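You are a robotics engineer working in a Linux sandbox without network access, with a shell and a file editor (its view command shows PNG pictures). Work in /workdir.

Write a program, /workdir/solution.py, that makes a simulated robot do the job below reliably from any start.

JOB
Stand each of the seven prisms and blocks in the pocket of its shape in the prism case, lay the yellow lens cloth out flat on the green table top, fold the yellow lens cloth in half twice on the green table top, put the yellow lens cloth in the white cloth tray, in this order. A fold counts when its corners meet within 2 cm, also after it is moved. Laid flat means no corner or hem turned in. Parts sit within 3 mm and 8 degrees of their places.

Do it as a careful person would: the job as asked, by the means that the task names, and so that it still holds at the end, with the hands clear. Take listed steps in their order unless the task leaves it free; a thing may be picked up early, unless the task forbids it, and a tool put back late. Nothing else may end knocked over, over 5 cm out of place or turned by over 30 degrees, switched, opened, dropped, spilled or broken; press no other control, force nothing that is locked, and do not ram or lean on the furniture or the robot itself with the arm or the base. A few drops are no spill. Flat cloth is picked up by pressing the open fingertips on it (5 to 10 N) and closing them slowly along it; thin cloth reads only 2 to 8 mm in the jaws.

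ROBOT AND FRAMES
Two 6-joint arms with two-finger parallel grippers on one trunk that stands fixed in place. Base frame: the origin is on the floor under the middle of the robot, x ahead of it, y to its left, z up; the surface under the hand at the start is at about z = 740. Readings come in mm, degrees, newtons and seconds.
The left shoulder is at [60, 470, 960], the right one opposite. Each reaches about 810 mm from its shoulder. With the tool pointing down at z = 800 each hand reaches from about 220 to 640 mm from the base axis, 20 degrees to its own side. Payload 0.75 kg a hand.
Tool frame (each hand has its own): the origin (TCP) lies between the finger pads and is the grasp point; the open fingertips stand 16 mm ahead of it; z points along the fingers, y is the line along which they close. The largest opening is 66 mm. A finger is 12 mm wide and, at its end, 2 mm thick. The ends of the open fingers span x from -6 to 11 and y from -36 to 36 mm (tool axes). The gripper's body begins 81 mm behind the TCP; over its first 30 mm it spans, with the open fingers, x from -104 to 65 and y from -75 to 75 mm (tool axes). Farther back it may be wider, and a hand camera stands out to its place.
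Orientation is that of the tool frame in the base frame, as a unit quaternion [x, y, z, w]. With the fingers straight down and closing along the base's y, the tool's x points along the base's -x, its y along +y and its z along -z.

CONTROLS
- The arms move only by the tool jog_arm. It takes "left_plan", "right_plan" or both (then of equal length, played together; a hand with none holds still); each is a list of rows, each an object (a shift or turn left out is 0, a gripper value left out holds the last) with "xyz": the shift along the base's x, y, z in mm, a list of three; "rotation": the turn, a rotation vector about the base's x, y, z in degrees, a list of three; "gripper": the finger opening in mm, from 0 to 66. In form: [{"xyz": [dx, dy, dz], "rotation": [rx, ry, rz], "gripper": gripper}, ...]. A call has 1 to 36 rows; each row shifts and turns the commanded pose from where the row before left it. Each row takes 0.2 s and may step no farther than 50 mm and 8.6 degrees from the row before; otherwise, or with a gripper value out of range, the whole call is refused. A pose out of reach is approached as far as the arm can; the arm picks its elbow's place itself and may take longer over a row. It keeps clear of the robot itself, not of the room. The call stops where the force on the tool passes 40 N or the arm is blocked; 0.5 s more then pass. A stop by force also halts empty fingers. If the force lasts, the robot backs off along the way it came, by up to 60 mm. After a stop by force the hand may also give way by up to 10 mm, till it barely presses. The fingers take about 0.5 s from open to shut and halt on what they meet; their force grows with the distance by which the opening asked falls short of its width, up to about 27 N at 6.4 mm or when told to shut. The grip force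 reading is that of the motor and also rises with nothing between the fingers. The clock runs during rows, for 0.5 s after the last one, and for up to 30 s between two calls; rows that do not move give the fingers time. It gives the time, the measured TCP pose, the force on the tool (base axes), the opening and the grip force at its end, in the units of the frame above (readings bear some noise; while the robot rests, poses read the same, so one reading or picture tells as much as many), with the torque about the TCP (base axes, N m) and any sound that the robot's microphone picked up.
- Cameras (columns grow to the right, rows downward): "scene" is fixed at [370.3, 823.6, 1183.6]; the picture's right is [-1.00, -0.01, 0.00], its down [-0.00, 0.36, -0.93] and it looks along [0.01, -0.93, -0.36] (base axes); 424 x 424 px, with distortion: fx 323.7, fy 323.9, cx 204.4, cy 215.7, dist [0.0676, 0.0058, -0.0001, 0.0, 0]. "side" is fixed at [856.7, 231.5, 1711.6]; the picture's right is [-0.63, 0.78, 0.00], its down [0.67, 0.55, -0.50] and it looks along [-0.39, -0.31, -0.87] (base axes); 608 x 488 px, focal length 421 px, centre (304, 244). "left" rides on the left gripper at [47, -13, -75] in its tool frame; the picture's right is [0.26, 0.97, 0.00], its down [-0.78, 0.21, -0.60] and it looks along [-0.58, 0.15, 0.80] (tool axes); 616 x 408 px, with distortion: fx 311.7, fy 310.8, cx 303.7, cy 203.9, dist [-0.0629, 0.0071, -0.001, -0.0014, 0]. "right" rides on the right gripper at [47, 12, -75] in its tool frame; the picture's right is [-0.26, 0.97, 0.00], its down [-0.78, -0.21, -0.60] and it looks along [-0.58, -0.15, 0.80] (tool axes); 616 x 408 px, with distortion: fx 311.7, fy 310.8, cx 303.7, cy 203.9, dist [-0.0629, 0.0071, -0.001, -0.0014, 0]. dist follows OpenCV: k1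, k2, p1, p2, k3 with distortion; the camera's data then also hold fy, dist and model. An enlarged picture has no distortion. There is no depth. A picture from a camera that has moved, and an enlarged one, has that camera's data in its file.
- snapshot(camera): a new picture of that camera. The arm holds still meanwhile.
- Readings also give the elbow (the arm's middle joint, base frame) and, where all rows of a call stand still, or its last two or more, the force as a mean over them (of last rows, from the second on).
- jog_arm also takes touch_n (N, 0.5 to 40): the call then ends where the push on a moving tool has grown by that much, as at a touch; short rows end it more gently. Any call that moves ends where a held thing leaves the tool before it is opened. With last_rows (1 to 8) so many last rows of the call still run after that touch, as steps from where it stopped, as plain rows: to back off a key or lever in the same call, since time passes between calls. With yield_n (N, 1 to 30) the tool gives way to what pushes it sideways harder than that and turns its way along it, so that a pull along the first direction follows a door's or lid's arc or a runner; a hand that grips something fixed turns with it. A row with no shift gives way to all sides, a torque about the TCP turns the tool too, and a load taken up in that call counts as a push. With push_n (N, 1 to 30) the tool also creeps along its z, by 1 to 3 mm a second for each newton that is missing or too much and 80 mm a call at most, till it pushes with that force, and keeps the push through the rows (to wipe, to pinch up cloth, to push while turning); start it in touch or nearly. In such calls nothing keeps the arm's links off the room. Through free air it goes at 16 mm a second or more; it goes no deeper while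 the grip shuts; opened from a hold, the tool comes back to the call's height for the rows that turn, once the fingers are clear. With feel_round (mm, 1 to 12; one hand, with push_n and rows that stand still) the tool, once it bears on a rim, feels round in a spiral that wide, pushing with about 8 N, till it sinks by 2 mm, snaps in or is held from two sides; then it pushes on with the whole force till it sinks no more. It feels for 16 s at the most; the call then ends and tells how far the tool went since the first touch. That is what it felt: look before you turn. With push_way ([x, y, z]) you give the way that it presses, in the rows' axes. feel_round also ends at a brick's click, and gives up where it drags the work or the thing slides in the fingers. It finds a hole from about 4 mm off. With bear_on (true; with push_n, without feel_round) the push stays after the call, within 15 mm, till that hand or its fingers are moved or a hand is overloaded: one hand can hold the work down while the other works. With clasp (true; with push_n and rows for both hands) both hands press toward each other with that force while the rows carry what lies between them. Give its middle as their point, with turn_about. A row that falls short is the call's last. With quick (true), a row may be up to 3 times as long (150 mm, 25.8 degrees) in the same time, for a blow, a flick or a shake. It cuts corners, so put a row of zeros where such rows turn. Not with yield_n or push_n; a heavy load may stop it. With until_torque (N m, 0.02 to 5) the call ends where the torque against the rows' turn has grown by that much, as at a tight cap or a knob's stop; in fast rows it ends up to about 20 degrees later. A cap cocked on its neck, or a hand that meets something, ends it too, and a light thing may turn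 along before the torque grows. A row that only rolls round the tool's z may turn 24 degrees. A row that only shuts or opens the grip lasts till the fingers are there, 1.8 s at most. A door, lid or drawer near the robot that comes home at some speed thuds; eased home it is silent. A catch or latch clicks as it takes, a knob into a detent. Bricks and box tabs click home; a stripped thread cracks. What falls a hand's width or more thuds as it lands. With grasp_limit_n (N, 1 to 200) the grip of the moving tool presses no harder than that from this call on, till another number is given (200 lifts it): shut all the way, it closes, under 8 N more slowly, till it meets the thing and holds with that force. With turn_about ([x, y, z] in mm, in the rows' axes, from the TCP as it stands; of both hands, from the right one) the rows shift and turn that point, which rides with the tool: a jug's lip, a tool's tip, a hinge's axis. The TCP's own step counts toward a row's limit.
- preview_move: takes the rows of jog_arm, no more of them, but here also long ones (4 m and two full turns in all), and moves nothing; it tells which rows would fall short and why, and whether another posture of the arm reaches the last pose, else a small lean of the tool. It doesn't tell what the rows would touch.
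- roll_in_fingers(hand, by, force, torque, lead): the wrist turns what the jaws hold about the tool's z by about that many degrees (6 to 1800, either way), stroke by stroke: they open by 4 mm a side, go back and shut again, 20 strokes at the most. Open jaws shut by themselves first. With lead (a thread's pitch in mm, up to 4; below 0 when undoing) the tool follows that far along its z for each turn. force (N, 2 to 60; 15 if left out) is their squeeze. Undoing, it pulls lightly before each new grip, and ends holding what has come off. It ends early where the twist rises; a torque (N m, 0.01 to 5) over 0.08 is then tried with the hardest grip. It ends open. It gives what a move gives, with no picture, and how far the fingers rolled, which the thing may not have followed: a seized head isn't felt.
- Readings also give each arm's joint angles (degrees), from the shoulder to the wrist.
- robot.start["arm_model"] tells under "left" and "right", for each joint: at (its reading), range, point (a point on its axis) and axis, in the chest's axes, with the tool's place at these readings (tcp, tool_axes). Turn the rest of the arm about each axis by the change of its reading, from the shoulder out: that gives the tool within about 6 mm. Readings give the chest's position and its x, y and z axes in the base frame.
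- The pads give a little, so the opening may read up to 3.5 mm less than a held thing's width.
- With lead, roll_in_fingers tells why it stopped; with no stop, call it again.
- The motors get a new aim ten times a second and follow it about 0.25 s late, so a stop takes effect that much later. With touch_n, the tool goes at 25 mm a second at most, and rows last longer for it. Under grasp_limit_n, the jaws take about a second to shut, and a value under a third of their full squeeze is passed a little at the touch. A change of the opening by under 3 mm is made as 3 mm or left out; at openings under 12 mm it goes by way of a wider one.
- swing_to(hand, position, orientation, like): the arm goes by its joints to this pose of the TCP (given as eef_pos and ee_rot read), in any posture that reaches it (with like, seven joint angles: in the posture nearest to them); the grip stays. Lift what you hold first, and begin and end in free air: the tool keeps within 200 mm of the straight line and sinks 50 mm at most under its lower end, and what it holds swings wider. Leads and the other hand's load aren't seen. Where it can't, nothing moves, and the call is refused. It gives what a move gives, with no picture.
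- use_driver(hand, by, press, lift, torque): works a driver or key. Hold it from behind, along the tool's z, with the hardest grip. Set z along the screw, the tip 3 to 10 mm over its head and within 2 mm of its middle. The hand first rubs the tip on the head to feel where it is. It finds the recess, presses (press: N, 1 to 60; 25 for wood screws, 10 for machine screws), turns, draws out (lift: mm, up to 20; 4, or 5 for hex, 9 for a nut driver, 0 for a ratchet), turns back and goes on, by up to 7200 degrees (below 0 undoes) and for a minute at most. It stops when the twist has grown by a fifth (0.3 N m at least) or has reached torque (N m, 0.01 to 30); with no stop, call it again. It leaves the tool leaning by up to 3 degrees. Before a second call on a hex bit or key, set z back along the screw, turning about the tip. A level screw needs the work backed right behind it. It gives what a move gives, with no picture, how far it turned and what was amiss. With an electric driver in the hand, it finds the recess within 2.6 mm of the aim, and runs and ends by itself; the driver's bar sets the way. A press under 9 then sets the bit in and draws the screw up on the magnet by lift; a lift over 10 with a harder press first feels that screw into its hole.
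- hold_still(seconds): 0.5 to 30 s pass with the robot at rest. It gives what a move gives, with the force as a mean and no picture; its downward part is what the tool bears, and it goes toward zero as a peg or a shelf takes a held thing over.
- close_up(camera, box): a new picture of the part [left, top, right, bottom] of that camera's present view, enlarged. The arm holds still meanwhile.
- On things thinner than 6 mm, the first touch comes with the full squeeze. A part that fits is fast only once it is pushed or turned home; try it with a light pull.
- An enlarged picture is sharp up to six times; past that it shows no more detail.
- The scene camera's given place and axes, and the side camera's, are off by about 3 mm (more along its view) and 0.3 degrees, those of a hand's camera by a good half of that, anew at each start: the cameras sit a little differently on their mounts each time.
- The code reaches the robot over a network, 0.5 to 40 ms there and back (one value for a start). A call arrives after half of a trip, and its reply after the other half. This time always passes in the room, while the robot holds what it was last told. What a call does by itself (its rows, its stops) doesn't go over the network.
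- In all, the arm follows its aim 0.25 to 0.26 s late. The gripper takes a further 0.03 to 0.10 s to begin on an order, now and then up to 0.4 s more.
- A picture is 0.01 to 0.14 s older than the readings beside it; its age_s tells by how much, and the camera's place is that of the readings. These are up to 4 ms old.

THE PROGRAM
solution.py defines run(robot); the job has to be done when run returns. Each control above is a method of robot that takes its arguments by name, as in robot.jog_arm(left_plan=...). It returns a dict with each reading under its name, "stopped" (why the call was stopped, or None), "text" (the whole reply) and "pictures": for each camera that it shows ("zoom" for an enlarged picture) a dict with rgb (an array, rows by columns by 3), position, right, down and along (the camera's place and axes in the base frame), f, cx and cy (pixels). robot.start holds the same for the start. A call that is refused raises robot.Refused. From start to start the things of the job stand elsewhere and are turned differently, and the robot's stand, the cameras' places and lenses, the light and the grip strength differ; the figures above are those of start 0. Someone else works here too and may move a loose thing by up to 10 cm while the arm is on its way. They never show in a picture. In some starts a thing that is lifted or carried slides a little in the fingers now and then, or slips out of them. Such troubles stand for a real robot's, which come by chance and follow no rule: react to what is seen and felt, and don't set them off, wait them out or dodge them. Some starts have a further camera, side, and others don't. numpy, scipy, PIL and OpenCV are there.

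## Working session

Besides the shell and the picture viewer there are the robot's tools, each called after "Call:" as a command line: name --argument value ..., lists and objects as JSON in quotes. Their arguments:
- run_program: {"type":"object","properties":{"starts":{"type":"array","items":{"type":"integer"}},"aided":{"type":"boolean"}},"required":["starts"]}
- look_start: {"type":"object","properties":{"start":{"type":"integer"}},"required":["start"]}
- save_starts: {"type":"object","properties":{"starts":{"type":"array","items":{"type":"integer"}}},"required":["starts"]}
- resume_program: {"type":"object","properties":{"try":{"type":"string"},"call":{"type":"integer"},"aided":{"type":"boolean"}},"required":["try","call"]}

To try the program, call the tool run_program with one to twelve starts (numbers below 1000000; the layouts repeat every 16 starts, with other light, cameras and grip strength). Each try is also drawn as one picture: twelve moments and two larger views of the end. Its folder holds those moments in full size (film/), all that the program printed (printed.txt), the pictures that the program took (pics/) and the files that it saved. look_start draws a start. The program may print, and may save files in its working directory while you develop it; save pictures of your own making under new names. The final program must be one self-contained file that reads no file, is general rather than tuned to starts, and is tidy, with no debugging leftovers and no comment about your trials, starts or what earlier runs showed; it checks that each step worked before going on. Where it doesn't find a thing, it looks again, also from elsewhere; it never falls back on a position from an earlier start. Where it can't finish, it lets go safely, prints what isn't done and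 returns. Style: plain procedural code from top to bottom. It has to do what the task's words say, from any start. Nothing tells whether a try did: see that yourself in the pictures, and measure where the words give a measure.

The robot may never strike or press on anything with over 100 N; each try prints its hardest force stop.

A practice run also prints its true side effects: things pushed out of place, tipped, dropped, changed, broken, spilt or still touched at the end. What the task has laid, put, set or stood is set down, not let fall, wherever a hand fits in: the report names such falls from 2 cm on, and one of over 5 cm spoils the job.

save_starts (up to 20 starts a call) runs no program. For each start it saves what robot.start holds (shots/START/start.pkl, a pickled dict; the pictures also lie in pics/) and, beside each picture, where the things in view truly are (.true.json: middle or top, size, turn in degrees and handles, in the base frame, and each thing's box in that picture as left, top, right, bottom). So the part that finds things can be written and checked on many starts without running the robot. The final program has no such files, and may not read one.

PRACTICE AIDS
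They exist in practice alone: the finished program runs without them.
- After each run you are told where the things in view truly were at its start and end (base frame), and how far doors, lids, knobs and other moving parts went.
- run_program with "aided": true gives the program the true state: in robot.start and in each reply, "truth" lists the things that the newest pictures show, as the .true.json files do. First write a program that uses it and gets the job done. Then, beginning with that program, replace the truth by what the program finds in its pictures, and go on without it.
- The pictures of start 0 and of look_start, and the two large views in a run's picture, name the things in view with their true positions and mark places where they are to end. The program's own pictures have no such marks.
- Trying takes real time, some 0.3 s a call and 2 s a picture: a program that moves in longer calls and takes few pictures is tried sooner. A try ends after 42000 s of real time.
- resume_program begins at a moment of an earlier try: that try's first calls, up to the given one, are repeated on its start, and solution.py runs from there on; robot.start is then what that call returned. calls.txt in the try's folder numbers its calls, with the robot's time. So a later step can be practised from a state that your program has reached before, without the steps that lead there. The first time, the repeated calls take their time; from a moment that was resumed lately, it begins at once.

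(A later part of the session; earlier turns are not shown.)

```bash
cd /workdir && cat src/88_job.py src/90_start.py | cut -c1-200; cat /tmp/t.py
```

```text
def see_tray():
    """Find the tray anew, where it was or elsewhere. Tells whether it was found."""
    views = []
    for spot in (world["tray"][0], (420, -250), (420, -500), (420, 30)):
        views += watch(spot)
        found = find_tray(views)
        if found:
            world["tray"] = found
            return True
    return False


def shift_tray(travel):
    """Push the tray along the table and look where it has got to."""
    step_aside(["left"])
    push_tray(travel)
    world["tray"] = shifted(world["tray"], travel)
    see_tray()
    log("tray", world["tray"][0], heading(world["tray"][1][:, 0]))


def restore_tray():
    """Push the tray back to where it stood. Tells whether it stands there."""
    see_tray()
    for _ in range(3):
        travel = world["tray's home"] - world["tray"][0]
        if abs(travel[1]) > 15.0:
            shift_tray(travel)
    return np.linalg.norm(world["tray's home"] - world["tray"][0]) < 45.0


def clear_place():
    """Push the tray aside and choose a place for the flat cloth. Tells whether the tray was found."""
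    views = watch((420, -350)) + watch((420, 30))
    cloth, green, seen = chart(views)
    world.update(tray=find_tray(views), cloth=MAP[cloth].mean(axis=0) if cloth.any() else np.array([580.0, -300.0, TABLE_Z]))
    if world["tray"] is None:
        world["tray"] = np.array([420.0, -400.0, TABLE_Z]), np.eye(3)
        if not see_tray():
            return False
    vacated = region_of(rectangle(world["tray"], TRAY_SIDE + 50.0, TRAY_SIDE + 50.0))
    room = depth_in(ndimage.binary_closing(green | cloth | vacated | ~seen, np.ones((3, 3))))
    on_table = (green | cloth)[150:450, :70].sum(axis=0) > 0.3 * seen[150:450, :70].sum(axis=0)
    world.update({"place": choose_place(room), "edge": MAP[0, :70, 0][~on_table].max(initial=150.0) + 3.0, "tray's home": world["tray"][0]})
    log("edge", world["edge"])
    log("place", world["place"][0], heading(world["place"][1][:, 0]), "tray", world["tray"][0], heading(world["tray"][1][:, 0]))
    make_room()
    return True


def make_room():
    """Push the tray to the right of the cloth's place, if it does not stand there."""
    border = world["place"][0][1] - CLOTH_SIDE / 2 - 155.0
    for _ in range(3):
        x, excess = world["tray"][0][0], rectangle(world["tray"], TRAY_SIDE, TRAY_SIDE)[:, 1].max() - border
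        if excess > 12.0:
            shift_tray(np.array([np.clip(x, 370.0, 420.0) - x, -excess, 0.0]))


def bring(goal, width):
    """Slide the cloth to a point, square to the robot and with its long sides pointing ahead. Gives its quadrangle there,
    or None if it has not got its full depth and this width then."""
    for attempt in range(5):
        outline, quad = see_quadrangle()
        if outline is None:
            return None
        here, (depth, across, _, _) = pose_of(quad), sides_of(quad)
        there, off = (goal, turn(2, -90.0 * (across > 1.3 * depth))), here[0] - goal
        near = -15.0 < off[0] < 22.0 and abs(off[1]) < 24.0 and reach_to("left", quad[0]) < 706.0
        if attempt == 4 or (near and gap(here, there)[1] < 9.0):
            break
        if width == CLOTH_SIDE:
            draw(here, there)
        else:
            spots, halfway = np.outer([1, -1], (-40.0, 90.0) if across > depth else (0.0, 52.0)), blend(here, there, 0.5)
            if not slide(here, there, spots) and slide(here, halfway, spots):
                slide(halfway, there, spots)
    return quad if measures(quad, outline, CLOTH_SIDE, width) else None


def fold(goal, plies):
    """Fold the cloth in half at a point of the table. Tells whether it has half its depth then."""
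    for attempt in range(4):
        quad = bring(goal, CLOTH_SIDE / plies)
        result("brought")
        checkpoint("brought%d" % plies)
        if quad is None:
            return False
        if fold_over([corner_of(quad, quad, k) for k in range(4)], plies, attempt):
            break
        if any(map(has_cloth, HANDS)):
            return False
    outline, quad = see_quadrangle()
    return outline is not None and measures(quad, outline, CLOTH_SIDE / 2, CLOTH_SIDE / plies)


def make_strip():
    if not spread_cloth():
        return "laying the cloth flat"
    result("flat")
    checkpoint("flat")
    return first_fold()


def first_fold():
    done = fold(world["place"][0], 1)
    result("fold1")
    checkpoint("strip")
    return None if done else "the first fold"


def make_packet():
    goal = np.array([400.0, min(world["place"][0][1] + 70.0, -60.0), TABLE_Z])
    quad = bring(goal, CLOTH_SIDE / 2)
    if quad is None:
        return "the first fold"
    for k in (2, 3):
        smooth(corner_of(quad, quad, k))
    checkpoint("smooth strip")
    probe("peek strip", (2, 3))
    done = fold(goal, 2)
    result("fold2")
    checkpoint("packet")
    probe("peek packet", (3,) * done)
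    return None if done else "the second fold"


def stow_packet():
    see_tray()
    make_room()
    for attempt in range(2):
        outline, quad = see_quadrangle()
        if outline is None or not measures(quad, outline, CLOTH_SIDE / 2, CLOTH_SIDE / 2):
            return "the second fold"
        if stow(quad, attempt):
            break
    else:
        return "putting the cloth in the tray"
    outline, quad = see_quadrangle()
    result("stowed")
    checkpoint("stowed")
    probe("peek tray", (1,))
    measures(quad, outline, CLOTH_SIDE / 2, CLOTH_SIDE / 2)
    return None


def fold_and_stow():
    """One go at the cloth, from whatever state it is in. Gives the step that failed, or None."""
    return make_strip() or make_packet() or stow_packet()


# ---------------------------------------------------------------- the job

def wake_up(robot):
    start = robot.start
    world.update(robot=robot, sightings=[], stay=0, case=None, loose={}, seated={}, missed=[],
                 lenses={camera: as_view(picture) for camera, picture in start["pictures"].items()})
    for hand in HANDS:
        shoulder = np.array(start["arm_model"][hand]["point"][1]) + [0.0, 0.0, start["chest position"][2]]
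        world[hand] = {"shoulder": shoulder, "calibration": np.zeros(len(CALIBRATION_SPREAD)), "slack": np.zeros(6)}
        world[hand]["q"] = read_joints(hand, start)
        world[hand]["mount"] = compose(inverse(tool(hand)), world["lenses"][hand]["pose"])
    take_readings(start)
exec(open('/workdir/dev/dry.py').read())
def rel(*a): pass
def inspect(ch):
    swing_all({hand: way["hover"] for hand, way in ch.items()}, TABLE_Z + 65.0)
    return {h:w['corner'] for h,w in ch.items()}
def stretch(m,a,l,most): return l
def take_readings(r,c=None): return {'stopped':None}
for run in ('109_start32','109_start35','109_start36','109_start46'):
  for pair in ((1,2),(0,3),(0,1),(1,0)):
    setup(run); world['loose']={}; p=world['place'][0]
    q=sq(p+[10,0,0],280,280); ch=turned_stances([dict(corner_of(q,q,k),doubt=1) for k in pair]); print(run,p,pair,ch and [(round(w['yaw']),w['lean']) for w in ch.values()])
    if ch: print('   ',hang_and_lay(ch,NO_LAY)['out'])
  setup(run); print('scrape',scrape(world['place']))
```

```bash
cd /workdir && cat src/80_fold.py | cut -c1-220
```

```text
# ---------------------------------------------------------------- handling the cloth

TIP = np.array([0.0, 0.0, 16.0])
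ACROSS = {"left": -1.0, "right": 1.0}
# A pinch has one fingertip on the cloth and ploughs a corner or hem up to it with the other. Its tries for one
# ply and for two: the opening, how far inside the cloth its middle lies, and how much lower the outer fingertip is.
CLOTH_PINCHES = {1: [(32.0, 9.0, 1.0), (36.0, 14.0, 1.0), (32.0, 23.0, 0.0)],
                 2: [(40.0, 13.0, 1.8), (42.0, 14.0, 2.4), (46.0, 17.0, 1.2)]}


def tip(hand):
    return apply(tool(hand), TIP)


def tip_pose(point, yaw, lean):
    """The pose that puts the lower part of the fingertips on a point."""
    R = pointing(yaw, lean)
    return point + UP * 6.0 * abs(R[2, 0]) + np.clip(lean / 6.0, -4.0, 4.0) * bearing(yaw) - R @ TIP, R


def effort(hand, pose):
    """Joints for a pose and how awkward they are; (None, inf) out of reach."""
    q = posture_for(hand, pose)
    if q is None:
        return None, np.inf
    beyond = np.array([q[1] - 60.0, 48.0 - q[2], abs(q[3]), 40.0 - q[4], abs(q[5]) - 100.0]).clip(0)
    return q, beyond @ [2.0, 1.5, 0.1, 1.0, 0.3]


def arm_points(hand, q):
    """Points on a hand's body and its forearm."""
    pose, (_, elbow, wrist) = tool_at(hand, q), chain(hand, q)
    forearm = [box_corners(point, [25.0] * 3) for point in np.linspace(wrist, elbow, 6)]
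    return np.concatenate([apply(pose, BODY_CORNERS), apply(pose, BODY[:, 0]), [apply(pose, TIP)], *forearm])


def apart(ways):
    """How much room both hands leave each other in these stances."""
    for hand, way in ways.items():
        if "points" not in way:
            way["points"] = arm_points(hand, way["q"])
    return min(clearance(ways[a]["pose"], ways[a]["gape"], ways[b]["points"]) for a, b in (HANDS, HANDS[::-1]))


def things():
    """Points on the tray's rim, on the case and on the prisms."""
    rim = along_outline(SQUARE * TRAY_SIDE, 6.0, 0.0)[0]
    return np.concatenate([apply(world["tray"], rim + z * UP) for z in (8.0, TRAY_HEIGHT - 3.0)] + [obstacles(None)])


def stances(hand, options, gape=0.0):
    """From (point, yaw, lean, cost), the ways in which a hand can have its fingertips there; the best first."""
    ways, points = [], things()
    for point, yaw, lean, cost in options:
        pose = tip_pose(point, yaw, lean)
        q, awkward = effort(hand, pose)
        if q is not None:
            room = clearance(pose, gape, points[np.abs(points - pose[0]).max(axis=1) < 170.0])
            cost += awkward + 0.25 * abs(lean - 15.0) + 3.0 * max(0.0, 14.0 - room)
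            if room > 4.0:
                ways.append({"cost": cost, "point": point, "yaw": yaw, "lean": lean, "gape": gape, "pose": pose, "q": q})
    return sorted(ways, key=lambda way: way["cost"])


def joint_stances(options):
    """Choices from each hand's stances that keep the hands apart; the best first."""
    choices = itertools.product(*(ways[:36] for ways in options.values()))
    for choice in sorted(choices, key=lambda ways: sum(way["cost"] for way in ways)):
        if len(choice) == 1 or apart(dict(zip(options, choice))) > 30.0:
            yield dict(zip(options, choice))


def closing_way(corner, yaw):
    """The heading from the outer finger to the inner one."""
    return corner["inward"] + wrap(yaw + 90.0 - corner["inward"], 180.0)


def pinch_point(corner, depth):
    return lifted(corner["at"], TABLE_Z) + depth * bearing(corner["inward"])


def hover_joints(hand, way):
    """Joints that hold a hand over its stance, so that its camera has the spot in plain view; None out of reach."""
    for back, rise in ((35.0, 70.0), (15.0, 55.0), (0.0, 40.0)):
        point = way["point"] + rise * UP - (back + 0.85 * rise * np.tan(np.radians(way["lean"]))) * bearing(way["yaw"])
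        q = joints_for(hand, tip_pose(point, way["yaw"], way["lean"]), way["q"], 0.5)
        if q is not None:
            return q
    return None


def pinch_stances(hand, corner, penalty=lambda yaw: 0.0):
    """Stances for pinching a corner or a spot of a hem; `penalty` weighs the hand's heading."""
    (gape, depth, drop), found = CLOTH_PINCHES[corner.get("plies", 1)][0], []
    options = [(pinch_point(corner, depth), yaw, lean, 0.1 * abs(off) + penalty(yaw))
               for off, side, lean in itertools.product(range(-45, 46, 15), (-90, 90), (-30, -15, 0, 15, 30, 40, 47))
               for yaw in [wrap(corner["inward"] + off + side)]]
    for way in stances(hand, options, gape)[:45]:
        way.update(corner=corner, hover=hover_joints(hand, way))
        way["cost"] += effort(hand, pinch_pose(way, -6.0, drop))[1] - effort(hand, way["pose"])[1]
        found += [way] * bool(way["hover"] is not None and way["cost"] < np.inf)
    return sorted(found, key=lambda way: way["cost"])


def has_cloth(hand):
    return 0.8 < opening(hand) < 14.0


def sharpened(corner, view):
    """A corner as a close view shows it, but no farther off, as a raised one seems to be; None if it is not there."""
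    cloth, green, seen = chart([view], region_of(rectangle(frame_of(corner), 110.0, 110.0)))
    outline, inward = outline_of(cloth) if cloth.any() else np.zeros((0, 2)), bearing(corner["inward"])[:2]
    outline = outline[(np.linalg.norm(outline - corner["at"], axis=1) < 28.0) & (map_at(depth_in(seen), outline) > 3.0)]
    if len(outline) < 8:
        return corner if "plies" in corner and not map_at(green, [corner["at"] + 25.0 * inward])[0] else None
    away = np.linalg.norm(outline - corner["at"], axis=1)
    found = outline[(outline @ inward + 0.2 * away if corner["angle"] < 140.0 else away).argmin()]
    sight = unit(corner["at"] - view["pose"][0][:2])
    return dict(corner, at=found - max(0.0, (found - corner["at"]) @ sight - 3.0) * sight)


def inspect(chosen):
    """Take the hands over their stances, and give the corners as seen from there; None if one is not found."""
    swing_all({hand: way["hover"] for hand, way in chosen.items()}, TABLE_Z + 65.0)
    corners = {hand: sharpened(way["corner"], look(hand)) for hand, way in chosen.items()}
    return None if None in corners.values() else corners


def roll_for(way, drop, gape):
    """The turn that makes the outer fingertip lower than the inner one by `drop`."""
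    return np.degrees(drop / np.maximum(gape, 14.0))[..., None] * bearing(closing_way(way["corner"], way["yaw"]) - 90.0)


def pinch_pose(way, height, drop):
    """A stance's pose at a height, rolled so that the outer fingertip is the lower one."""
    position, R = tip_pose(way["point"] + height * UP, way["yaw"], way["lean"])
    rolled = to_matrix(roll_for(way, drop, way["gape"])) @ R
    return position + (R - rolled) @ TIP + way["gape"] / 2 * abs(rolled[2, 1]) * UP, rolled


def rub(rows, force, **options):
    """Play each hand's rows while it presses down."""
    plans = {hand + "_plan": [{}, {}] + own + [{}] for hand, own in rows.items()}
    take_readings(world["robot"].jog_arm(push_n=force, push_way=[0, 0, -1], **plans, **options))


def press_and_close(chosen):
    """Press the open fingertips on the cloth's corners and close them slowly."""
    def poses(height):
        return {hand: pinch_pose(way, height, way["drop"]) for hand, way in chosen.items()}

    high = {hand: shifted(pose, -0.5 * chosen[hand]["lean"] * bearing(chosen[hand]["yaw"])) for hand, pose in poses(42.0).items()}
    move({hand: [high[hand], pose] for hand, pose in poses(13.0).items()}, 15.0, {hand: way["gape"] for hand, way in chosen.items()})
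    settle(poses(8.0), 1.5, 2)
    if max(gap(tool(hand), pose)[0] for hand, pose in poses(8.0).items()) > 15.0:
        return
    move({hand: [pose] for hand, pose in poses(-2.0).items()}, 4.0)
    for hand, way in chosen.items():
        way["touch"] = lifted(tip(hand), TABLE_Z) + opening(hand) / 2 * bearing(closing_way(way["corner"], way["yaw"]))
    for _ in range(5):
        plans, rows = {}, int(max(opening(hand) for hand in chosen) / 4.0) + 1
        for hand, way in chosen.items():
            left = opening(hand) * (opening(hand) > 6.0)
            step = left / rows / 2 * bearing(closing_way(way["corner"], way["yaw"]))
            gapes = np.linspace(left, 0.0, rows + 1)
            plans[hand + "_plan"] = [{"gripper": left}] + [
                {"gripper": float(gape), "xyz": step.tolist(), "rotation": roll.tolist()}
                for gape, roll in zip(gapes[1:], np.diff(roll_for(way, way["drop"], gapes), axis=0))] + [{}, {}]
        reply = take_readings(world["robot"].jog_arm(push_n=7.0, push_way=[0, 0, -1], **plans))
        if not reply["stopped"] and all(opening(hand) < 6.0 or reply[hand + "_gripper_force"] > 12.0 for hand in chosen):
            break
    if any(opening(hand) > 3.5 and world["readings"][hand + "_gripper_force"] < 12.0 for hand in chosen):
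        log("EARLY", opening("left"), opening("right"))
        set_grips({hand: 0.0 for hand in chosen}, 3)


def release(hands, gape=24.0):
    """Open the fingers a little and lift them off the cloth."""
    set_grips({hand: gape for hand in hands}, 3)
    move({hand: [shifted(tool(hand), 25.0 * UP - 25.0 * tool(hand)[1][:, 2])] for hand in hands}, 10.0)


def pinch(chosen, first=0):
    """Pinch up the cloth at these stances, in another way where a hand misses. Tells whether all hands have got it."""
    empty = dict(chosen)
    for attempt in range(3):
        corners = inspect(empty)
        if corners is None:
            break
        for hand, way in empty.items():
            gape, depth, drop = CLOTH_PINCHES[way["corner"].get("plies", 1)][(first + attempt) % 3]
            way.update(corner=corners[hand], point=pinch_point(corners[hand], depth), gape=gape, depth=depth, drop=drop)
            world[hand]["stance"] = way
        press_and_close(empty)
        empty = {hand: way for hand, way in empty.items() if not has_cloth(hand) or opening(hand) < 1.25}
        if not empty:
            return True
        release(empty)
    if len(empty) < len(chosen):
        release([hand for hand in chosen if hand not in empty])
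    return False


def plan_way(ways, yaws, start):
    """Poses that lead the fingertips through points, near the headings wished for, with the hands leaning as their
    reach needs. Gives them and the last stances, or None."""
    poses, last = {hand: [] for hand in ways}, start
    for k in range(len(next(iter(ways.values())))):
        choices = {}
        for hand, way in ways.items():
            yaw, lean, most = last[hand]["yaw"], last[hand]["lean"], min(47.0 + 0.4 * (way[k][2] - TABLE_Z), 85.0)
            choices[hand] = stances(hand, [
                (way[k], yaw + spin, min(lean + tilt, most), 0.15 * (abs(spin) + abs(tilt)) + 0.4 * abs(wrap(yaw + spin - yaws[hand][k])))
                for spin in (-80, -50, -30, -15, -5, 0, 5, 15, 30, 50, 80) for tilt in (-40, -25, -10, 0, 10, 25, 40)
                if -36.0 < lean + tilt <= most + 10.0])
        last = next(joint_stances(choices), None)
        if last is None:
            return None
        for hand, way in last.items():
            poses[hand].append(way["pose"])
    return poses, last


def lead(ways, yaws, speed=25.0):
    """Lead the fingertips through points. Tells whether they got through, still holding the cloth."""
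    plan = plan_way(ways, yaws, {hand: world[hand]["stance"] for hand in ways})
    if plan is None or not all(has_cloth(hand) for hand in ways):
        return False
    for hand in ways:
        world[hand]["stance"] = plan[1][hand]
    return move(plan[0], speed) and all(has_cloth(hand) for hand in ways)


def bar():
    """Middle, heading from right to left, and length of the line between the fingertips of both hands."""
    line = tip("left") - tip("right")
    return (tip("left") + tip("right")) / 2, heading(line), np.linalg.norm(line)


def lead_bar(steps, speed=25.0):
    """Lead the line between the fingertips through steps like those of bar(); the hands turn with it."""
    ways = {hand: [middle + side * length * bearing(angle) for middle, angle, length in steps]
            for hand, side in zip(HANDS, (0.5, -0.5))}
    return lead(ways, {hand: [angle + world[hand]["to bar"] for _, angle, _ in steps] for hand in HANDS}, speed)


def stretch(middle, angle, length, most):
    """Draw the hands apart till the cloth holds them back. Gives the length at which it is just taut."""
    while length < most and lead_bar([(middle, angle, length + 9.0)], 10.0):
        length += 9.0
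        taut = bar()[2]
        if taut < length - 6.0:
            lead_bar([(middle, angle, 2 * taut - length - 6.0)], 10.0)
            return taut - 6.0
    return length


def lay_down(end):
    """Lift the cloth by both hands, draw it taut, let it hang before the table's edge and trail it over that edge to a
    point. Tells whether it went well."""
    middle, angle, length = bar()
    for hand in HANDS:
        world[hand]["to bar"] = world[hand]["stance"]["yaw"] - angle
    top = end + [-215.0, 0.0, 340.0]
    rise = [(lifted(middle + t * (top - middle), TABLE_Z + z * (top[2] - TABLE_Z)), angle + t * wrap(90.0 - angle),
             length - 6.0) for t, z in ((0.0, 0.15), (0.05, 0.4), (0.2, 0.7), (0.45, 0.9), (0.7, 1.0), (1.0, 1.0))]
    if not lead_bar(rise):
        return False
    length = stretch(top, 90.0, length - 6.0, 340.0)
    for near, dip in ((187.0, 90.0), (200.0, 90.0), (215.0, 0.0), (245.0, 0.0), (290.0, 0.0))[2 if world["edge"] < 210.0 else 0:]:
        way = [(near + 35.0, 335.0), (near, 305.0), (near + 2.0, 300.0 - dip), (near + 85.0, 250.0 - dip),
               (end[0] - 170.0, 160.0 - 0.7 * dip), (end[0] - 70.0, 50.0), (end[0] - 22.0, 17.0), (end[0], 7.0)]
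        log("  near", near)
        if lead_bar([(np.array([x, end[1], TABLE_Z + z]), 90.0, length) for x, z in way]):
            return True
    return False


def draping(end, out, room=np.inf):
    """The fingertips' way down that trails a hanging cloth onto the table, to lie from `end` along `out`.

    It begins no farther from `end` than `room` times the hanging length.
    """
    steps = [(1.34, 1.2), (1.22, 1.03), (0.97, 0.88), (0.6, 0.55), (0.25, 0.2), (0.08, 0.04), (0.0, 0.0)]
    return [np.maximum(end + 360.0 * min(x, room) * out + (360.0 * z + 7.0) * UP, [205.0, -np.inf, 0.0]) for x, z in steps]


def trail(hand, way, yaw):
    """Lift the cloth by one hand till it hangs free, and trail it down this way. Tells whether it went well."""
    first = tip(hand)
    rise = [lifted(first + t * (way[0] - first), max(first[2], TABLE_Z + z * (way[0][2] - TABLE_Z)))
            for t, z in ((0.0, 0.13), (0.0, 0.4), (0.1, 0.65), (0.3, 0.9), (0.7, 1.0))]
    return lead({hand: rise + way}, {hand: [yaw] * len(rise + way)})


def trail_across(hand, place):
    """Trail the cloth along a free strip of the table that both hands reach. Gives its direction, or None."""
    blocked, lanes, shoulder = cKDTree(things()[things()[:, 0] > 200.0, :2]), [], world[hand]["shoulder"]
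    for angle, x, y in itertools.product(range(0, 360, 15), (-30, 0, 30, 60), range(-90, 91, 30)):
        out = bearing(angle)
        lane = place[0] + [x, y, 0.0] + np.outer(np.linspace(-190.0, 190.0, 17), out)
        cost = (130.0 - blocked.query(lane[:, :2])[0].min()).clip(0) + 4.0 * (265.0 - lane[:, 0].min()).clip(0)
        reach = np.linalg.norm([(lane[0] - shoulder)[:2], (draping(lane[0], out)[0] - shoulder)[:2]], axis=1)
        cost += 1.5 * (reach - [680.0, 720.0]).clip(0).sum() + 0.3 * abs(lane[8, 1]) + 0.3 * abs(abs(out[1]) * 100.0 - 70.0)
        lanes.append((cost, lane[0], out))
    lanes.sort(key=lambda lane: lane[0])
    for (_, end, out), room in itertools.product(lanes[:12:4] + lanes[20:200:30], (1.34, 1.15, 0.95)):
        if has_cloth(hand) and trail(hand, draping(end, out, room), heading(end - shoulder)):
            return out
    return None


def put_down(place):
    """Set down whatever the hands still hold, and let go of it."""
    holding = [hand for hand in HANDS if has_cloth(hand)]
    if holding and tip(holding[-1])[2] > TABLE_Z + 30.0:
        hand = max(holding, key=opening)
        other, holding = HANDS[hand == "left"], [hand]
        release([other], 66.0)
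        swing(other, rest(other))
        if trail_across(hand, place) is None and has_cloth(hand):
            outward = heading(place[0] - world[hand]["shoulder"])
            low = stances(hand, [(place[0] + 20.0 * UP - back * bearing(outward), outward, lean, back)
                                 for lean in (0, 15, 30, 45) for back in (0.0, 60.0, 120.0)])
            if low:
                swing(hand, low[0]["q"], TABLE_Z + 200.0, 25.0)
    if holding:
        release(holding)


def push_tray(travel):
    """Slide the tray to the right or to the left, with the open right fingers at the middle of its side."""
    middle, way = world["tray"][0], world["tray"][1][:, 1] * np.sign(travel[1])
    first, last = (lifted(point - TRAY_SIDE / 2 * way, TABLE_Z + 8.0) for point in (middle - 28.0 * way, middle + travel - 3.0 * way))
    points = (first + 60.0 * UP, first, first + 17.0 * way, last, last - 15.0 * way + 60.0 * UP)
    for lean, side in itertools.product((0, 15, -15, 30), (0, 180)):
        poses = [tip_pose(point, heading(way) + side, lean) for point in points]
        joints = [posture_for("right", pose) for pose in poses]
        if all(q is not None for q in joints) and np.ptp(joints, axis=0).max() < 75.0:
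            return swing("right", joints[0], grip=60.0) and all(move({"right": [pose]}, 12.0) for pose in poses[1:])
    return False
```

```bash
cd /workdir && cat src/85_spread.py src/87_folds.py | cut -c1-220
```

```text
# ---------------------------------------------------------------- spreading the cloth

# The record of a lay: the spots that were held, the way in which the cloth trails from them, and spots missed since.
NO_LAY = {"held": [], "out": None, "missed": []}


def spot_on(outline, k, doubt):
    """A point of an outline, described like a corner."""
    ahead, behind = outline[(k + 12) % len(outline)] - outline[k], outline[k - 12] - outline[k]
    angle = (heading(behind) - heading(ahead)) % 360.0
    return {"at": outline[k], "inward": heading(ahead) + angle / 2, "angle": angle, "doubt": doubt}


def likely_corners(outline, last):
    """An outline's corners, with less doubt on those that the last lay makes likely to be the cloth's own."""
    corners, is_open = corners_along(outline), area_of(outline) > 0.72 * CLOTH_SIDE ** 2
    known = [(spot, doubt) for spot, doubt in last["held"] if doubt < 12.0 or is_open]
    if last["out"] is not None:
        known.append((outline[(outline @ last["out"][:2]).argmax()], 0.0))
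    for spot, doubt in known:
        near = [corner for corner in corners if np.linalg.norm(corner["at"] - spot[:2]) < 32.0]
        if not near:
            near = [spot_on(outline, np.linalg.norm(outline - spot[:2], axis=1).argmin(), 40.0)]
            corners += near
        corner = min(near, key=lambda corner: corner["doubt"])
        corner["doubt"] = corner["doubt"] + 20.0 if is_open and doubt else 1.0 + 0.2 * min(corner["doubt"], 40.0)
    for corner in corners:
        corner["doubt"] += 25.0 * sum(np.linalg.norm(corner["at"] - spot) < 40.0 for spot in last["missed"])
    return corners


def pairs_along(outline, corners, spent):
    """Pairs of spots on an outline that may be neighbouring corners of the cloth, with their doubt; the best first."""
    pairs = []
    for first in sorted(corners, key=lambda corner: corner["doubt"])[:4]:
        within = np.linalg.norm(outline - first["at"], axis=1) < 0.85 * CLOTH_SIDE
        for second in corners + [spot_on(outline, k, 50.0) for k in np.flatnonzero(within != np.roll(within, 1))]:
            span = np.linalg.norm(first["at"] - second["at"])
            doubt = first["doubt"] + min(second["doubt"], 50.0) + 0.15 * max(0.0, 275.0 - span) + 1.5 * max(0.0, span - 298.0)
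            if spent and all(min(np.linalg.norm(c["at"] - spot[:2]) for spot in spent) < 55.0 for c in (first, second)):
                doubt += 70.0
            if span > 150.0 and first["doubt"] < min(second["doubt"], 35.0):
                pairs.append((doubt, first, second))
    return sorted(pairs, key=lambda pair: pair[0])


def turned_stances(pair):
    """Stances for both hands on a pair of spots that suit them also when these have become the cloth's far corners."""
    line, options = pair[0]["at"] - pair[1]["at"], {}
    for hand, corner, side in zip(HANDS, pair, (0.5, -0.5)):
        end = world["place"][0] + [CLOTH_SIDE / 2, side * np.linalg.norm(line), 0.0]
        outward = heading(end - world[hand]["shoulder"]) - 90.0 + heading(line)
        options[hand] = pinch_stances(hand, corner, lambda yaw: 0.25 * max(0.0, abs(wrap(yaw - outward)) - 45.0))
    return next(joint_stances(options), None)


def opening_hold(outline, last):
    """The stances from which a crumpled cloth is likeliest to open, of both hands or else of one; None out of reach."""
    corners, spent, best = likely_corners(outline, last), [spot for spot, _ in last["held"]], (110.0, None)
    if len(spent) == 1:
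        spent.append(outline[(outline @ last["out"][:2]).argmax()])
    for doubt, *pair in pairs_along(outline, corners, spent)[:6]:
        for left, right in (pair, pair[::-1]):
            twist = abs(wrap(heading(left["at"] - right["at"]) - 90.0))
            chosen = twist < 125.0 and doubt < best[0] and turned_stances((left, right))
            if chosen:
                cost = doubt + 0.05 * twist + 0.2 * sum(way["cost"] for way in chosen.values())
                best = min(best, (cost, chosen), key=lambda option: option[0])
    if best[1] is None:
        for corner, hand in itertools.product(corners, HANDS):
            for way in pinch_stances(hand, corner)[:1]:
                best = min(best, (corner["doubt"] + 0.3 * way["cost"] - 1e3, {hand: way}), key=lambda option: option[0])
    return best[1]


def hang_and_lay(chosen, last):
    """Pinch the cloth at these stances, let it hang and trail it onto its place. Gives a record of that lay."""
    place = world["place"]
    step_aside(hand for hand in HANDS if hand not in chosen)
    if not pinch(chosen):
        return dict(last, missed=last["missed"] + [way["corner"]["at"] for way in chosen.values()])
    if len(chosen) == 1:
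        out = trail_across(*chosen, place)
    else:
        out = bearing(180.0) if lay_down(place[0] + [CLOTH_SIDE / 2 - 8.0, 0.0, 0.0]) else None
    held = [(tip(hand), way["corner"]["doubt"]) for hand, way in chosen.items()]
    put_down(place)
    world["cloth"] = place[0]
    return NO_LAY if out is None else {"held": held, "out": out, "missed": []}


def turn_longest_hem(outline):
    """Of a cloth with a side hem folded in, turn the longest side to the robot. Tells whether there was such a hem."""
    corners = four_corners(outline, 0.0)
    (left, near, right, far), stray = shape_of(outline, corners)
    if area_of(outline) < 0.66 * CLOTH_SIDE ** 2 or stray > 35.0 or max(left, right) < max(near, far) + 10.0:
        return False
    swivel(pose_of(np.array([corner["at"] for corner in corners])), 90.0 if left > right else -90.0, 0.2 * (near + far))
    return True


def spread_cloth():
    """Hang the cloth from spots ever nearer to two of its corners till it lies open, and flatten it. Tells whether it
    lies flat."""
    last, slack = NO_LAY, 0.0
    for _ in range(20):
        outline = see_cloth()
        world["last"] = last
        checkpoint("w%d" % _)
        corners = open_corners(outline)
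        if corners and flatten(corners, slack):
            return True
        if corners:
            outline, last, slack = see_cloth(), NO_LAY, slack + 3.0
        if outline is not None and turn_longest_hem(outline):
            outline, last = see_cloth(), NO_LAY
        chosen = None if outline is None else opening_hold(outline, last)
        log("CHOSE", chosen and {h: (w["corner"]["at"].round().tolist(), round(w["corner"]["doubt"])) for h, w in chosen.items()})
        if chosen is None:
            return False
        last = hang_and_lay(chosen, last)
        if map_at(region_of(rectangle(world["tray"], TRAY_SIDE, TRAY_SIDE)), outline).any() and see_tray():
            make_room()
    return False


# ---------------------------------------------------------------- folding the cloth

# The way of a corner that is folded over: its advance and its height, as shares of the whole distance.
ARCH = [(0.03, 0.09), (0.14, 0.2), (0.32, 0.31), (0.52, 0.35), (0.7, 0.31), (0.83, 0.215), (0.915, 0.135), (0.97, 0.07),
        (1.01, 0.0)]


def see_quadrangle():
    """The cloth's outline and its quadrangle, seen from above; two times None if there is none."""
    outline = see_cloth()
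    return outline, None if outline is None else quadrangle(outline, 0.0)


def measures(quad, outline, depth, length):
    """Tells whether the cloth is a rectangle of about this depth, ahead of the robot, and this length."""
    excess = sides_of(quad) - [depth, length, depth, length]
    stray = shape_of(outline, [{"at": corner} for corner in quad])[1]
    log("MEASURES", sides_of(quad).round(), round(stray))
    return excess.min() > -22.0 and excess.max() < 18.0 and stray < 18.0


def convey(ways, speed=14.0):
    """Lead hands that hold the cloth through poses, going on where a wrinkle gives in the jaws. Tells whether they
    got through with it."""
    for _ in range(3):
        through = move(ways, speed)
        if through or not all(map(has_cloth, ways)):
            break
        ways = {hand: way[-1:] for hand, way in ways.items()}
    return through and all(map(has_cloth, ways))


def bite_of(way):
    """Where the fingertips hold the cloth, in the frame of the pinched corner."""
    return apply(inverse(frame_of(way["corner"])), way.get("touch", pinch_point(way["corner"], 25.0)))


def arch(way):
    """Poses that carry a pinched corner over and set it on its target. On the way the hand tilts outward and changes
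    its lean."""
    corner, target, (tilt, lean), bite = way["corner"], way["target"], way["turn"], bite_of(way)
    off = closing_way(corner, way["yaw"]) - corner["inward"]
    first, last = apply(frame_of(corner), bite), apply(frame_of(target), bite * [1, -1, 1])
    spin, poses = wrap(target["inward"] - corner["inward"] + 180.0) - 2 * off, []
    for t, (x, z) in zip(np.linspace(0.0, 1.0, len(ARCH)), ARCH):
        R = turn(2, t * spin) @ way["pose"][1] @ turn(1, t * (way["lean"] - lean))
        R = to_matrix(t * t * tilt * bearing(target["inward"] - off - 90.0)) @ R
        poses.append((first + x * (last - first) + (z * np.linalg.norm(last - first) + 8.0 + 6.0 * abs(R[2, 0])) * UP - R @ TIP, R))
    return poses


def corner_stances(hand, corner, facing):
    """Stances for pinching a corner along its bisector, at best with the camera looking toward the heading `facing`."""
    return pinch_stances(hand, corner, lambda yaw: 0.5 * abs(closing_way(corner, yaw) - corner["inward"])
                         + 25.0 * (abs(wrap(yaw - facing)) > 90.0))


def landing(hand, way):
    """A stance on a corner, with the best way for the hand to set that corner on its target; None if there is none."""
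    turns, points = itertools.product((30, 15, 0), (0, 15, 30, 40, 47)), things()
    for cost, tilt, lean in sorted((0.2 * abs(lean - way["lean"]) - 0.3 * tilt, tilt, lean) for tilt, lean in turns):
        poses = arch(dict(way, turn=(tilt, lean)))
        if apply(poses[-1], BODY_CORNERS)[:, 2].min() > TABLE_Z + 14.0 and clearance(poses[-1], 24.0, points) > 8.0:
            away = shifted(poses[-1], 20.0 * UP - 18.0 * bearing(way["target"]["inward"]))
            track = straight_track(hand, poses + [away], way["q"], 1)
            if track is not None:
                return dict(way, cost=way["cost"] + cost + min(effort(hand, poses[-1])[1], 60.0), turn=(tilt, lean),
                            end={"q": track[-2], "pose": poses[-1], "gape": 24.0})
    return None


def folding_stances(near, far):
    """Stances of both hands on the near corners from which they can set them on the far ones; None if there are none."""
    options = {}
    for hand in HANDS:
        ways = (landing(hand, dict(way, target=far[hand]))
                for way in corner_stances(hand, near[hand], 90.0 * ACROSS[hand])[:12])
        options[hand] = sorted(filter(None, ways), key=lambda way: way["cost"])
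    return next((ways for ways in joint_stances(options) if apart({hand: way["end"] for hand, way in ways.items()}) > 15.0), None)


def leave_corners(corners):
    """Open the fingers on corners that have been set down, and lift them off outward, clear of the layers below."""
    move({hand: [shifted(tool(hand), 8.0 * abs(tool(hand)[1][2, 1]) * UP)] for hand in corners}, 2.0)
    set_grips({hand: 16.0 for hand in corners}, 3)
    ways = {}
    for hand, corner in corners.items():
        pose, out = tool(hand), -bearing(corner["inward"])
        options = [[shifted(pose, shift) for shift in (6.0 * UP + 0.6 * far * out, 20.0 * UP + far * out, 40.0 * UP + far * out - 15.0 * pose[1][:, 2])]
                   for far in (18.0, 9.0, 0.0, -9.0)]
        ways[hand] = next((way for way in options if straight_track(hand, way) is not None), options[-1])
    move(ways, 6.0)


def left_lying(hand, way):
    """Raise a pinched corner and look under it. Gives the corner of a layer that has stayed on the table, or None."""
    aside = 28.0 * bearing(way["corner"]["inward"]) - (4.0 + 0.7 * way["lean"]) * bearing(way["yaw"])
    convey({hand: [shifted(tool(hand), 48.0 * UP + aside)]}, 10.0)
    probe("under", [hand])
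    return find_tip(hand, way["corner"], 38.0)


def take_all_layers(chosen, attempt):
    """Pinch the cloth at these stances. Where the right hand misses a layer, it lays what it has got on that layer's
    corner, and the hands let go. Tells whether they hold all layers."""
    if not pinch(chosen, attempt):
        return False
    pose, corner = tool("right"), chosen["right"]["corner"]
    lying = left_lying("right", chosen["right"])
    log("  lying", lying and apply(inverse(frame_of(corner)), lifted(lying["at"], TABLE_Z)).round())
    rel("under", {"right": corner})
    if lying is None:
        return True
    convey({"right": [shifted(pose, lifted(lying["at"] - corner["at"], z)) for z in (20.0, 7.0)]}, 8.0)
    release(chosen)
    tread({"right": lying})
    return False


def take_aim(hand, way):
    """The way of a held corner, with its target where the hand's camera shows it."""
    seen = find_tip(hand, way["target"], 40.0)
    log("  aim", hand, seen and (seen["at"] - way["target"]["at"]).round(), seen and seen["plain"])
    return seen and seen["plain"] and landing(hand, dict(way, target=seen)) or way


def fold_over(corners, plies, attempt):
    """Lay the cloth's near corners on its far ones. Tells whether the hands got through."""
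    near = {hand: dict(corner, plies=plies) for hand, corner in zip(HANDS, corners[1:3])}
    chosen = folding_stances(near, dict(zip(HANDS, corners[0::3])))
    log(" fold", chosen and {h[0]: (round(w["yaw"]), w["lean"], w["turn"], round(w["cost"])) for h, w in chosen.items()})
    if chosen is None or not (pinch(chosen) if plies == 1 else take_all_layers(chosen, attempt)):
        return False
    if not convey({hand: arch(way)[:6] for hand, way in chosen.items()}):
        return False
    chosen = {hand: take_aim(hand, way) for hand, way in chosen.items()}
    if not convey({hand: arch(way)[6:] for hand, way in chosen.items()}, 10.0):
        return False
    settle({hand: arch(way)[-1] for hand, way in chosen.items()}, 1.5, 2)
    far = {hand: way["target"] for hand, way in chosen.items()}
    leave_corners(far)
    rel("let go", far)
    if plies == 2:
        smooth(far["right"])
    world["cloth"] = lifted(np.mean([corner["at"] for corner in far.values()], axis=0) - [CLOTH_SIDE / 4, 0.0], TABLE_Z)
    return True


def towing_turns(points, out):
    """By how much a packet has turned at each point of the way along which its corner, pointing along `out`, is towed."""
    tail, headings = points[0] - 90.0 * bearing(out), []
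    for point in points:
        headings.append(heading(point - tail))
        tail = point - 90.0 * bearing(headings[-1])
    return np.unwrap(wrap(np.array(headings) - out), period=360.0)


def stow(quad, attempt):
    """Pinch the packet at its closed corner, where all layers are joined, and tow it over the rim into the tray.
    Tells whether the hand got through."""
    corner = dict(corner_of(quad, quad, 1), plies=2)
    round_turn = pinch_point(corner, 33.0) + [[0, 0, 12], [-40, 0, 14], [-80, -30, 14], [-105, -80, 14], [-112, -140, 14]]
    over_rim = apply(world["tray"], [[-75, 185, 14], [-75, 155, 48], [-70, 100, 54], [-45, 40, 50], [0, -12, 42], [50, -50, 28], [50, -50, 10]])
    points = np.concatenate([round_turn, over_rim])
    turns = towing_turns(points, corner["inward"] + 180.0)
    ways = [way for way in pinch_stances("right", corner, lambda yaw: 0.5 * abs(wrap(yaw + 110.0))) if way["q"][5] > 0.0]
    step_aside(["left"])
    log(" stow", ways and (round(ways[0]["yaw"]), ways[0]["lean"], round(ways[0]["cost"])), turns.round())
    if not ways or not pinch({"right": ways[0]}, attempt):
        return False
    yaws = np.maximum(corner["inward"] - 90.0 + turns, ways[0]["yaw"])
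    world["cloth"] = world["tray"][0]
    for part in (slice(0, 2), slice(2, 6), slice(6, 9), slice(9, 11), slice(11, None)):
        if not lead({"right": points[part]}, {"right": yaws[part]}, 12.0):
            return False
        probe("down", [])
        result("tow")
    release(["right"])
    probe("let go", ["right"])
    return True
```

```bash
cd /workdir && cat src/70_cloth.py | cut -c1-220; cat dev/tips.py; cat dev/e83.py
```

```text
# ---------------------------------------------------------------- seeing the cloth and the tray

CLOTH_SIDE, TRAY_SIDE, TRAY_HEIGHT = 290.0, 210.0, 25.0
MAP_STEP = 2.0
MAP = grid_on((150, -800), (950, 600), MAP_STEP, TABLE_Z + 1.5)
SQUARE = np.array([[1.0, 1], [-1, 1], [-1, -1], [1, -1]]) / 2


def cloth_mask(view):
    """What is yellow in a picture, with the pale sheen on the ridges within it."""
    r, g, b = np.moveaxis(cv2.GaussianBlur(view["rgb"], (0, 0), 0.6) + 4.0, -1, 0).clip(1.0)
    yellow = r * g / (b * b) * (r > 0.9 * g) * (r < 1.55 * g) * (g > 35)
    width = int(view["focal"] / 36) * 2 + 1
    within = cv2.morphologyEx((yellow > 3.0).astype(np.uint8), cv2.MORPH_CLOSE, np.ones((width, width), np.uint8))
    return (within > 0) & (yellow > 1.8)


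def largest_patch(mask):
    labels = ndimage.label(mask)[0]
    return ndimage.binary_fill_holes(labels == 1 + np.bincount(labels.ravel(), minlength=2)[1:].argmax())


def depth_in(region):
    """How far each cell of the map lies inside a region; below zero outside it."""
    inner, outer = (cv2.distanceTransform(part.astype(np.uint8), cv2.DIST_L2, 5) for part in (region, ~region))
    return (inner - outer - np.where(region, 0.5, -0.5)).clip(-500, 500) * MAP_STEP


def map_at(values, points):
    cells = (np.asarray(points, float)[..., :2] - MAP[0, 0, :2]) / MAP_STEP
    return ndimage.map_coordinates(values, [cells[..., 1], cells[..., 0]], order=1, mode="nearest")


def region_of(polygon):
    cells = (np.asarray(polygon)[:, :2] - MAP[0, 0, :2]) / MAP_STEP * 16
    return cv2.fillPoly(np.zeros(MAP.shape[:2], np.uint8), [cells.round().astype(np.int32)], 1, shift=4) > 0


def outline_of(region):
    """Points round a region of the map, counter-clockwise and 2 mm apart."""
    contours = cv2.findContours(region.astype(np.uint8), cv2.RETR_EXTERNAL, cv2.CHAIN_APPROX_NONE)[0]
    line = max(contours, key=len)[::-1, 0] * MAP_STEP + MAP[0, 0, :2]
    line = ndimage.gaussian_filter1d(line, 0.8, axis=0, mode="wrap")
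    line = np.r_[line, line[:1]]
    marks = np.r_[0.0, np.cumsum(np.linalg.norm(np.diff(line, axis=0), axis=1))]
    return np.array([np.interp(np.arange(0.0, marks[-1] - 1.0, 2.0), marks, axis) for axis in line.T]).T


def rectangle(place, length, width):
    """The corners of a level rectangle round a pose, counter-clockwise from its far left one."""
    return apply(place, np.c_[SQUARE * [length, width], np.zeros(4)])


def swing_all(goals, floor=TABLE_Z + 70.0, grip=66.0):
    """Take hands through free air to their joints, together."""
    tracks = {hand: swing_track(hand, q, floor, ()) for hand, q in goals.items()}
    follow(pace(tracks, 45.0), {hand: [grip] for hand in goals})
    return all(gap(tool(hand), tool_at(hand, q))[0] < 15.0 or swing(hand, q, floor) for hand, q in goals.items())


def rest(hand):
    return posture_for(hand, (world[hand]["shoulder"] + [280.0, 0.0, 60.0], pointing(0.0, 15.0)))


def step_aside(hands):
    for hand in hands:
        if np.abs(world[hand]["q"] - rest(hand)).max() > 5.0:
            swing(hand, rest(hand))


def reach_to(hand, point):
    return np.linalg.norm(np.asarray(point)[..., :2] - world[hand]["shoulder"][:2], axis=-1)


def watch(spot):
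    """Pictures of a spot of the table from high above, taken by the hands that are near enough."""
    target, goals = lifted(spot, TABLE_Z), {}
    near = sorted(HANDS, key=lambda hand: reach_to(hand, target))
    near = near if reach_to(near[1], target) <= 770.0 else near[:1]
    for hand in near:
        outward = heading(target - world[hand]["shoulder"])
        options = (viewpoint(hand, target, distance, sight_line(outward, tilt), (305, 95 + 50 * len(near)), outward)
                   for distance, tilt in ((510.0, 18.0), (460.0, 5.0), (435.0, -8.0), (380.0, -15.0)))
        goals[hand] = next((q for q in options if q is not None), None)
    near = [hand for hand in near if goals[hand] is not None]
    if len(near) == 2 and apart({hand: {"q": q, "pose": tool_at(hand, q), "gape": 66.0} for hand, q in goals.items()}) < 30.0:
        near = near[:1]
    swing_all({hand: goals[hand] if hand in near else rest(hand) for hand in HANDS})
    return [look(hand) for hand in near]


def chart(views, region=True):
    """Maps of the cloth within a region, of the bare table and of all that the views show."""
    yellow, seen = share_seen(views, [cloth_mask(view) for view in views], MAP)
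    green = share_seen(views, [table_and_glass(view)[0] for view in views], MAP)[0]
    return largest_patch(region & (yellow > np.maximum(0.3, 1.1 * green))), green > 0.3, seen > 0.5


def see_cloth():
    """The cloth's outline, from as many views as it takes to see all of it; None if it is nowhere on the table."""
    views, spot, outline = [], world["cloth"], None
    elsewhere = [(450, -50), (520, -380), (520, 250), (680, -250), (420, -600), (420, 550)]
    for _ in range(7):
        views += watch(spot)
        cloth, _, seen = chart(views)
        if cloth.sum() * MAP_STEP ** 2 < 5000.0:
            spot = elsewhere[0]
            elsewhere = elsewhere[1:] + [spot]
            continue
        outline, world["cloth"] = outline_of(cloth), MAP[cloth].mean(axis=0)
        cut = outline[map_at(depth_in(seen), outline) < 3.0]
        if len(cut) < 3:
            break
        spot = cut[np.linalg.norm(cut - spot[:2], axis=1).argmax()]
    return outline


def area_of(outline):
    return cv2.contourArea(outline.astype(np.float32))


def four_corners(outline, out):
    """An outline's corners as a rectangle's, counter-clockwise from the far left one as seen along the heading `out`."""
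    yaw = out + wrap(cv2.minAreaRect(outline.astype(np.float32))[2] - out, 90.0)
    return [{"at": outline[(outline @ bearing(yaw + angle)[:2]).argmax()], "inward": yaw + angle + 180.0, "angle": 90.0}
            for angle in (45.0, 135.0, 225.0, 315.0)]


def shape_of(outline, corners):
    """The lengths of the left, near, right and far side between four corners, and how far the outline strays from them."""
    points = np.array([corner["at"] for corner in corners])
    stray = max(abs(cv2.pointPolygonTest(points.astype(np.float32), point, True)) for point in outline.tolist())
    return np.linalg.norm(np.roll(points, -1, axis=0) - points, axis=1), stray


def quadrangle(outline, out):
    """Where straight lines along an outline's four sides meet, counter-clockwise from the far left as seen along `out`."""
    ends, lines = np.array([corner["at"] for corner in four_corners(outline, out)]), []
    for first, last in zip(ends, np.roll(ends, -1, axis=0)):
        length, along = np.linalg.norm(last - first), unit(last - first)
        x, y = np.array([along, [-along[1], along[0]]]) @ (outline - (first + last) / 2).T
        own = (np.abs(x) < 0.5 * length - 14.0) & (np.abs(y) < 35.0)
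        dx, dy, *point = cv2.fitLine((outline[own] if own.sum() > 5 else np.array([first, last])).astype(np.float32),
                                     cv2.DIST_HUBER, 1.5, 0.01, 0.01).ravel()
        lines.append([-dy, dx, dy * point[0] - dx * point[1]])
    meetings = np.cross(np.roll(lines, 1, axis=0), lines)
    return meetings[:, :2] / (meetings[:, 2:] + 1e-9)


def corner_of(outline, quad, k):
    """A corner of the cloth's quadrangle, with how far the cloth stops short of it and how blunt it is there."""
    inward = heading(unit(quad[k - 1] - quad[k]) + unit(quad[(k + 1) % 4] - quad[k]))
    depth, across = ((outline - quad[k]) @ turn(2, inward)[:2, :2]).T
    return {"at": quad[k], "inward": inward, "angle": 90.0, "short": depth.min(), "blunt": np.ptp(across[depth < depth.min() + 9.0]) - 18.0}


def frame_of(spot):
    return lifted(spot["at"], TABLE_Z), turn(2, spot["inward"])


def find_tip(hand, corner, within):
    """The cloth's corner near a given one, as a hand's camera shows it, and whether the table shows beyond it.
    None if no cloth lies there."""
    view, frame = look(hand), frame_of(corner)
    grid, free = grid_on((-within, -within), (within, within), 0.5, 2.0), ~finger_mask(view)
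    yellow = sample(cloth_mask(view) & free, project(view, apply(frame, grid))) > 0.5
    points = grid[largest_patch(yellow) & yellow]
    if len(points) < 120:
        return None
    foremost = points[points[:, 0] < points[:, 0].min() + 20.0]
    point = np.array([foremost[:, 0].max() - 0.5 * np.sqrt(len(foremost)), foremost[:, 1].mean(), 0.0])
    beyond = apply(frame, point + grid_on((-3, -4), (0, 5), 1.0, 2.0))
    return dict(corner, at=apply(frame, point)[:2], plain=sample(free, project(view, beyond)).min() > 0.5)


def pose_of(quad):
    return lifted(quad.mean(axis=0), TABLE_Z), turn(2, heading(quad[0] + quad[3] - quad[1] - quad[2]))


def sides_of(quad):
    return np.linalg.norm(np.roll(quad, -1, axis=0) - quad, axis=1)


def find_tray(views):
    """The pose of the tray's floor, by matching a white square on the green; None if the views do not show it."""
    greens = [table_and_glass(view)[0] for view in views]
    whites = [(view["rgb"].min(axis=2) > 85) & ~green & ~cloth_mask(view) for view, green in zip(views, greens)]
    white, green = (share_seen(views, masks, MAP + (TRAY_HEIGHT - 4.0) * UP)[0] for masks in (whites, greens))
    evidence, half, best = np.float32(white * (MAP[..., 0] > 200.0) - green), 90, (0.0, None)
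    for yaw in np.arange(-45.0, 45.0, 1.5):
        pattern = np.zeros((2 * half + 1, 2 * half + 1), np.float32)
        for side, value in ((TRAY_SIDE + 40.0, -1.0), (TRAY_SIDE, 1.0), (TRAY_SIDE - 70.0, 0.3)):
            corners = (SQUARE @ turn(2, yaw)[:2, :2].T * side / MAP_STEP + half) * 16
            cv2.fillPoly(pattern, [corners.round().astype(np.int32)], value, shift=4)
        _, score, _, (x, y) = cv2.minMaxLoc(cv2.filter2D(evidence, -1, pattern / np.abs(pattern).sum()))
        if score > best[0]:
            best = (score, (lifted(MAP[y, x], TABLE_Z + 3.0), turn(2, yaw)))
    return best[1] if best[0] > 0.4 else None


def corners_along(outline):
    """The convex corners of an outline, each with its place, inward bisector and angle."""
    def angles(reach):
        ahead, behind = np.roll(outline, -reach, axis=0) - outline, np.roll(outline, reach, axis=0) - outline
        return np.degrees(np.arctan2(behind[:, 1], behind[:, 0]) - np.arctan2(ahead[:, 1], ahead[:, 0])) % 360, ahead

    wide, ahead = angles(14)
    fine = angles(6)[0]
    blunt = wide + fine
    peaks = np.flatnonzero((blunt == ndimage.minimum_filter1d(blunt, 21, mode="wrap")) & (wide < 150))
    return [{"at": outline[k], "inward": heading(ahead[k]) + wide[k] / 2, "angle": wide[k],
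             "doubt": abs(wide[k] - 92.0) + 0.7 * abs(fine[k] - 98.0)} for k in peaks]


def choose_place(room):
    """The pose at which the flat cloth has room on the table, within reach of both hands."""
    clear = depth_in(~region_of(rectangle(world["case"], *2 * CASE_HALF[:2])))
    middles = grid_on((390, -220), (425, 5), 5.0, TABLE_Z).reshape(-1, 1, 3)
    rim = middles + along_outline(SQUARE * 295.0, 20.0, 0.0)[0]
    nearest = map_at(clear, rim).min(axis=1)
    cost = 2.0 * (30.0 - map_at(room, rim[:, rim[0, :, 0] > 280.0]).min(axis=1)).clip(0)
    cost += 3.0 * (30.0 - nearest).clip(0) + 0.3 * (70.0 - nearest).clip(0) - 0.5 * middles[:, 0, 0]
    reach = reach_to("left", middles + [147.0, 147.0, 0.0])[:, 0]
    cost += 0.1 * reach + 0.4 * (reach - 670.0).clip(0) + 10.0 * (reach - 700.0).clip(0)
    return middles[cost.argmin(), 0], np.eye(3)
def hem_runs(shade):
    """For each cell: how much of a hem runs from it along the rows, for 18 mm and with any waves."""
    step = ndimage.gaussian_filter(shade, (1.0, 1.3), order=(1, 0)).clip(0)
    step, run = np.minimum(ndimage.white_tophat(step, (11, 1)) / TH, 1.0), np.zeros_like(step)
    for weight in np.linspace(0.5, 1.5, LEN) / LEN:
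        ahead = np.roll(run, -1, axis=1)
        run = weight * step + np.maximum(ahead, ndimage.maximum_filter1d(ahead, 3, axis=0) - 0.1 * weight)
    return run
TH=0.035; LEN=36
def layer_tips(view, corner):
    frame = frame_of(dict(corner, inward=corner["inward"] - 45.0))
    grid = apply(frame, grid_on((-25, -25), (70, 70), 0.5, 4.0))
    rgb = sample(view["rgb"], project(view, grid))
    shade = np.where(sample(cloth_mask(view), project(view, grid)) > 0.5, np.log(rgb[..., 0] + 30.0), 3.8)
    score = ndimage.gaussian_filter(np.minimum(hem_runs(shade), hem_runs(shade.T).T)[:150, :150],0.7)
    peaks = (score > 0.8) & (score == ndimage.maximum_filter(score, 17))
    tips = grid[:150, :150][peaks]
    return tips, rgb, score, np.argwhere(peaks)
PROBE[0]=False
_sc2=see_cloth
def see_cloth():
    if world['readings']['clock']>LIMIT+100 and world.get('phase')=='spread': raise RuntimeError('time')
    return _sc2()
LIMIT=900
def main(robot):
    prepare(robot)
    for k in range(9):
        world.update(phase='spread')
        if not spread_cloth(): log('OUT0 fail'); break
        result('flat'); checkpoint('flat%d'%k); world.update(phase='fold')
        r=first_fold() or make_packet() or stow_packet(); log('OUT',r)
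        put_down(world['place'])
        if world['readings']['clock']>LIMIT-150: break
```

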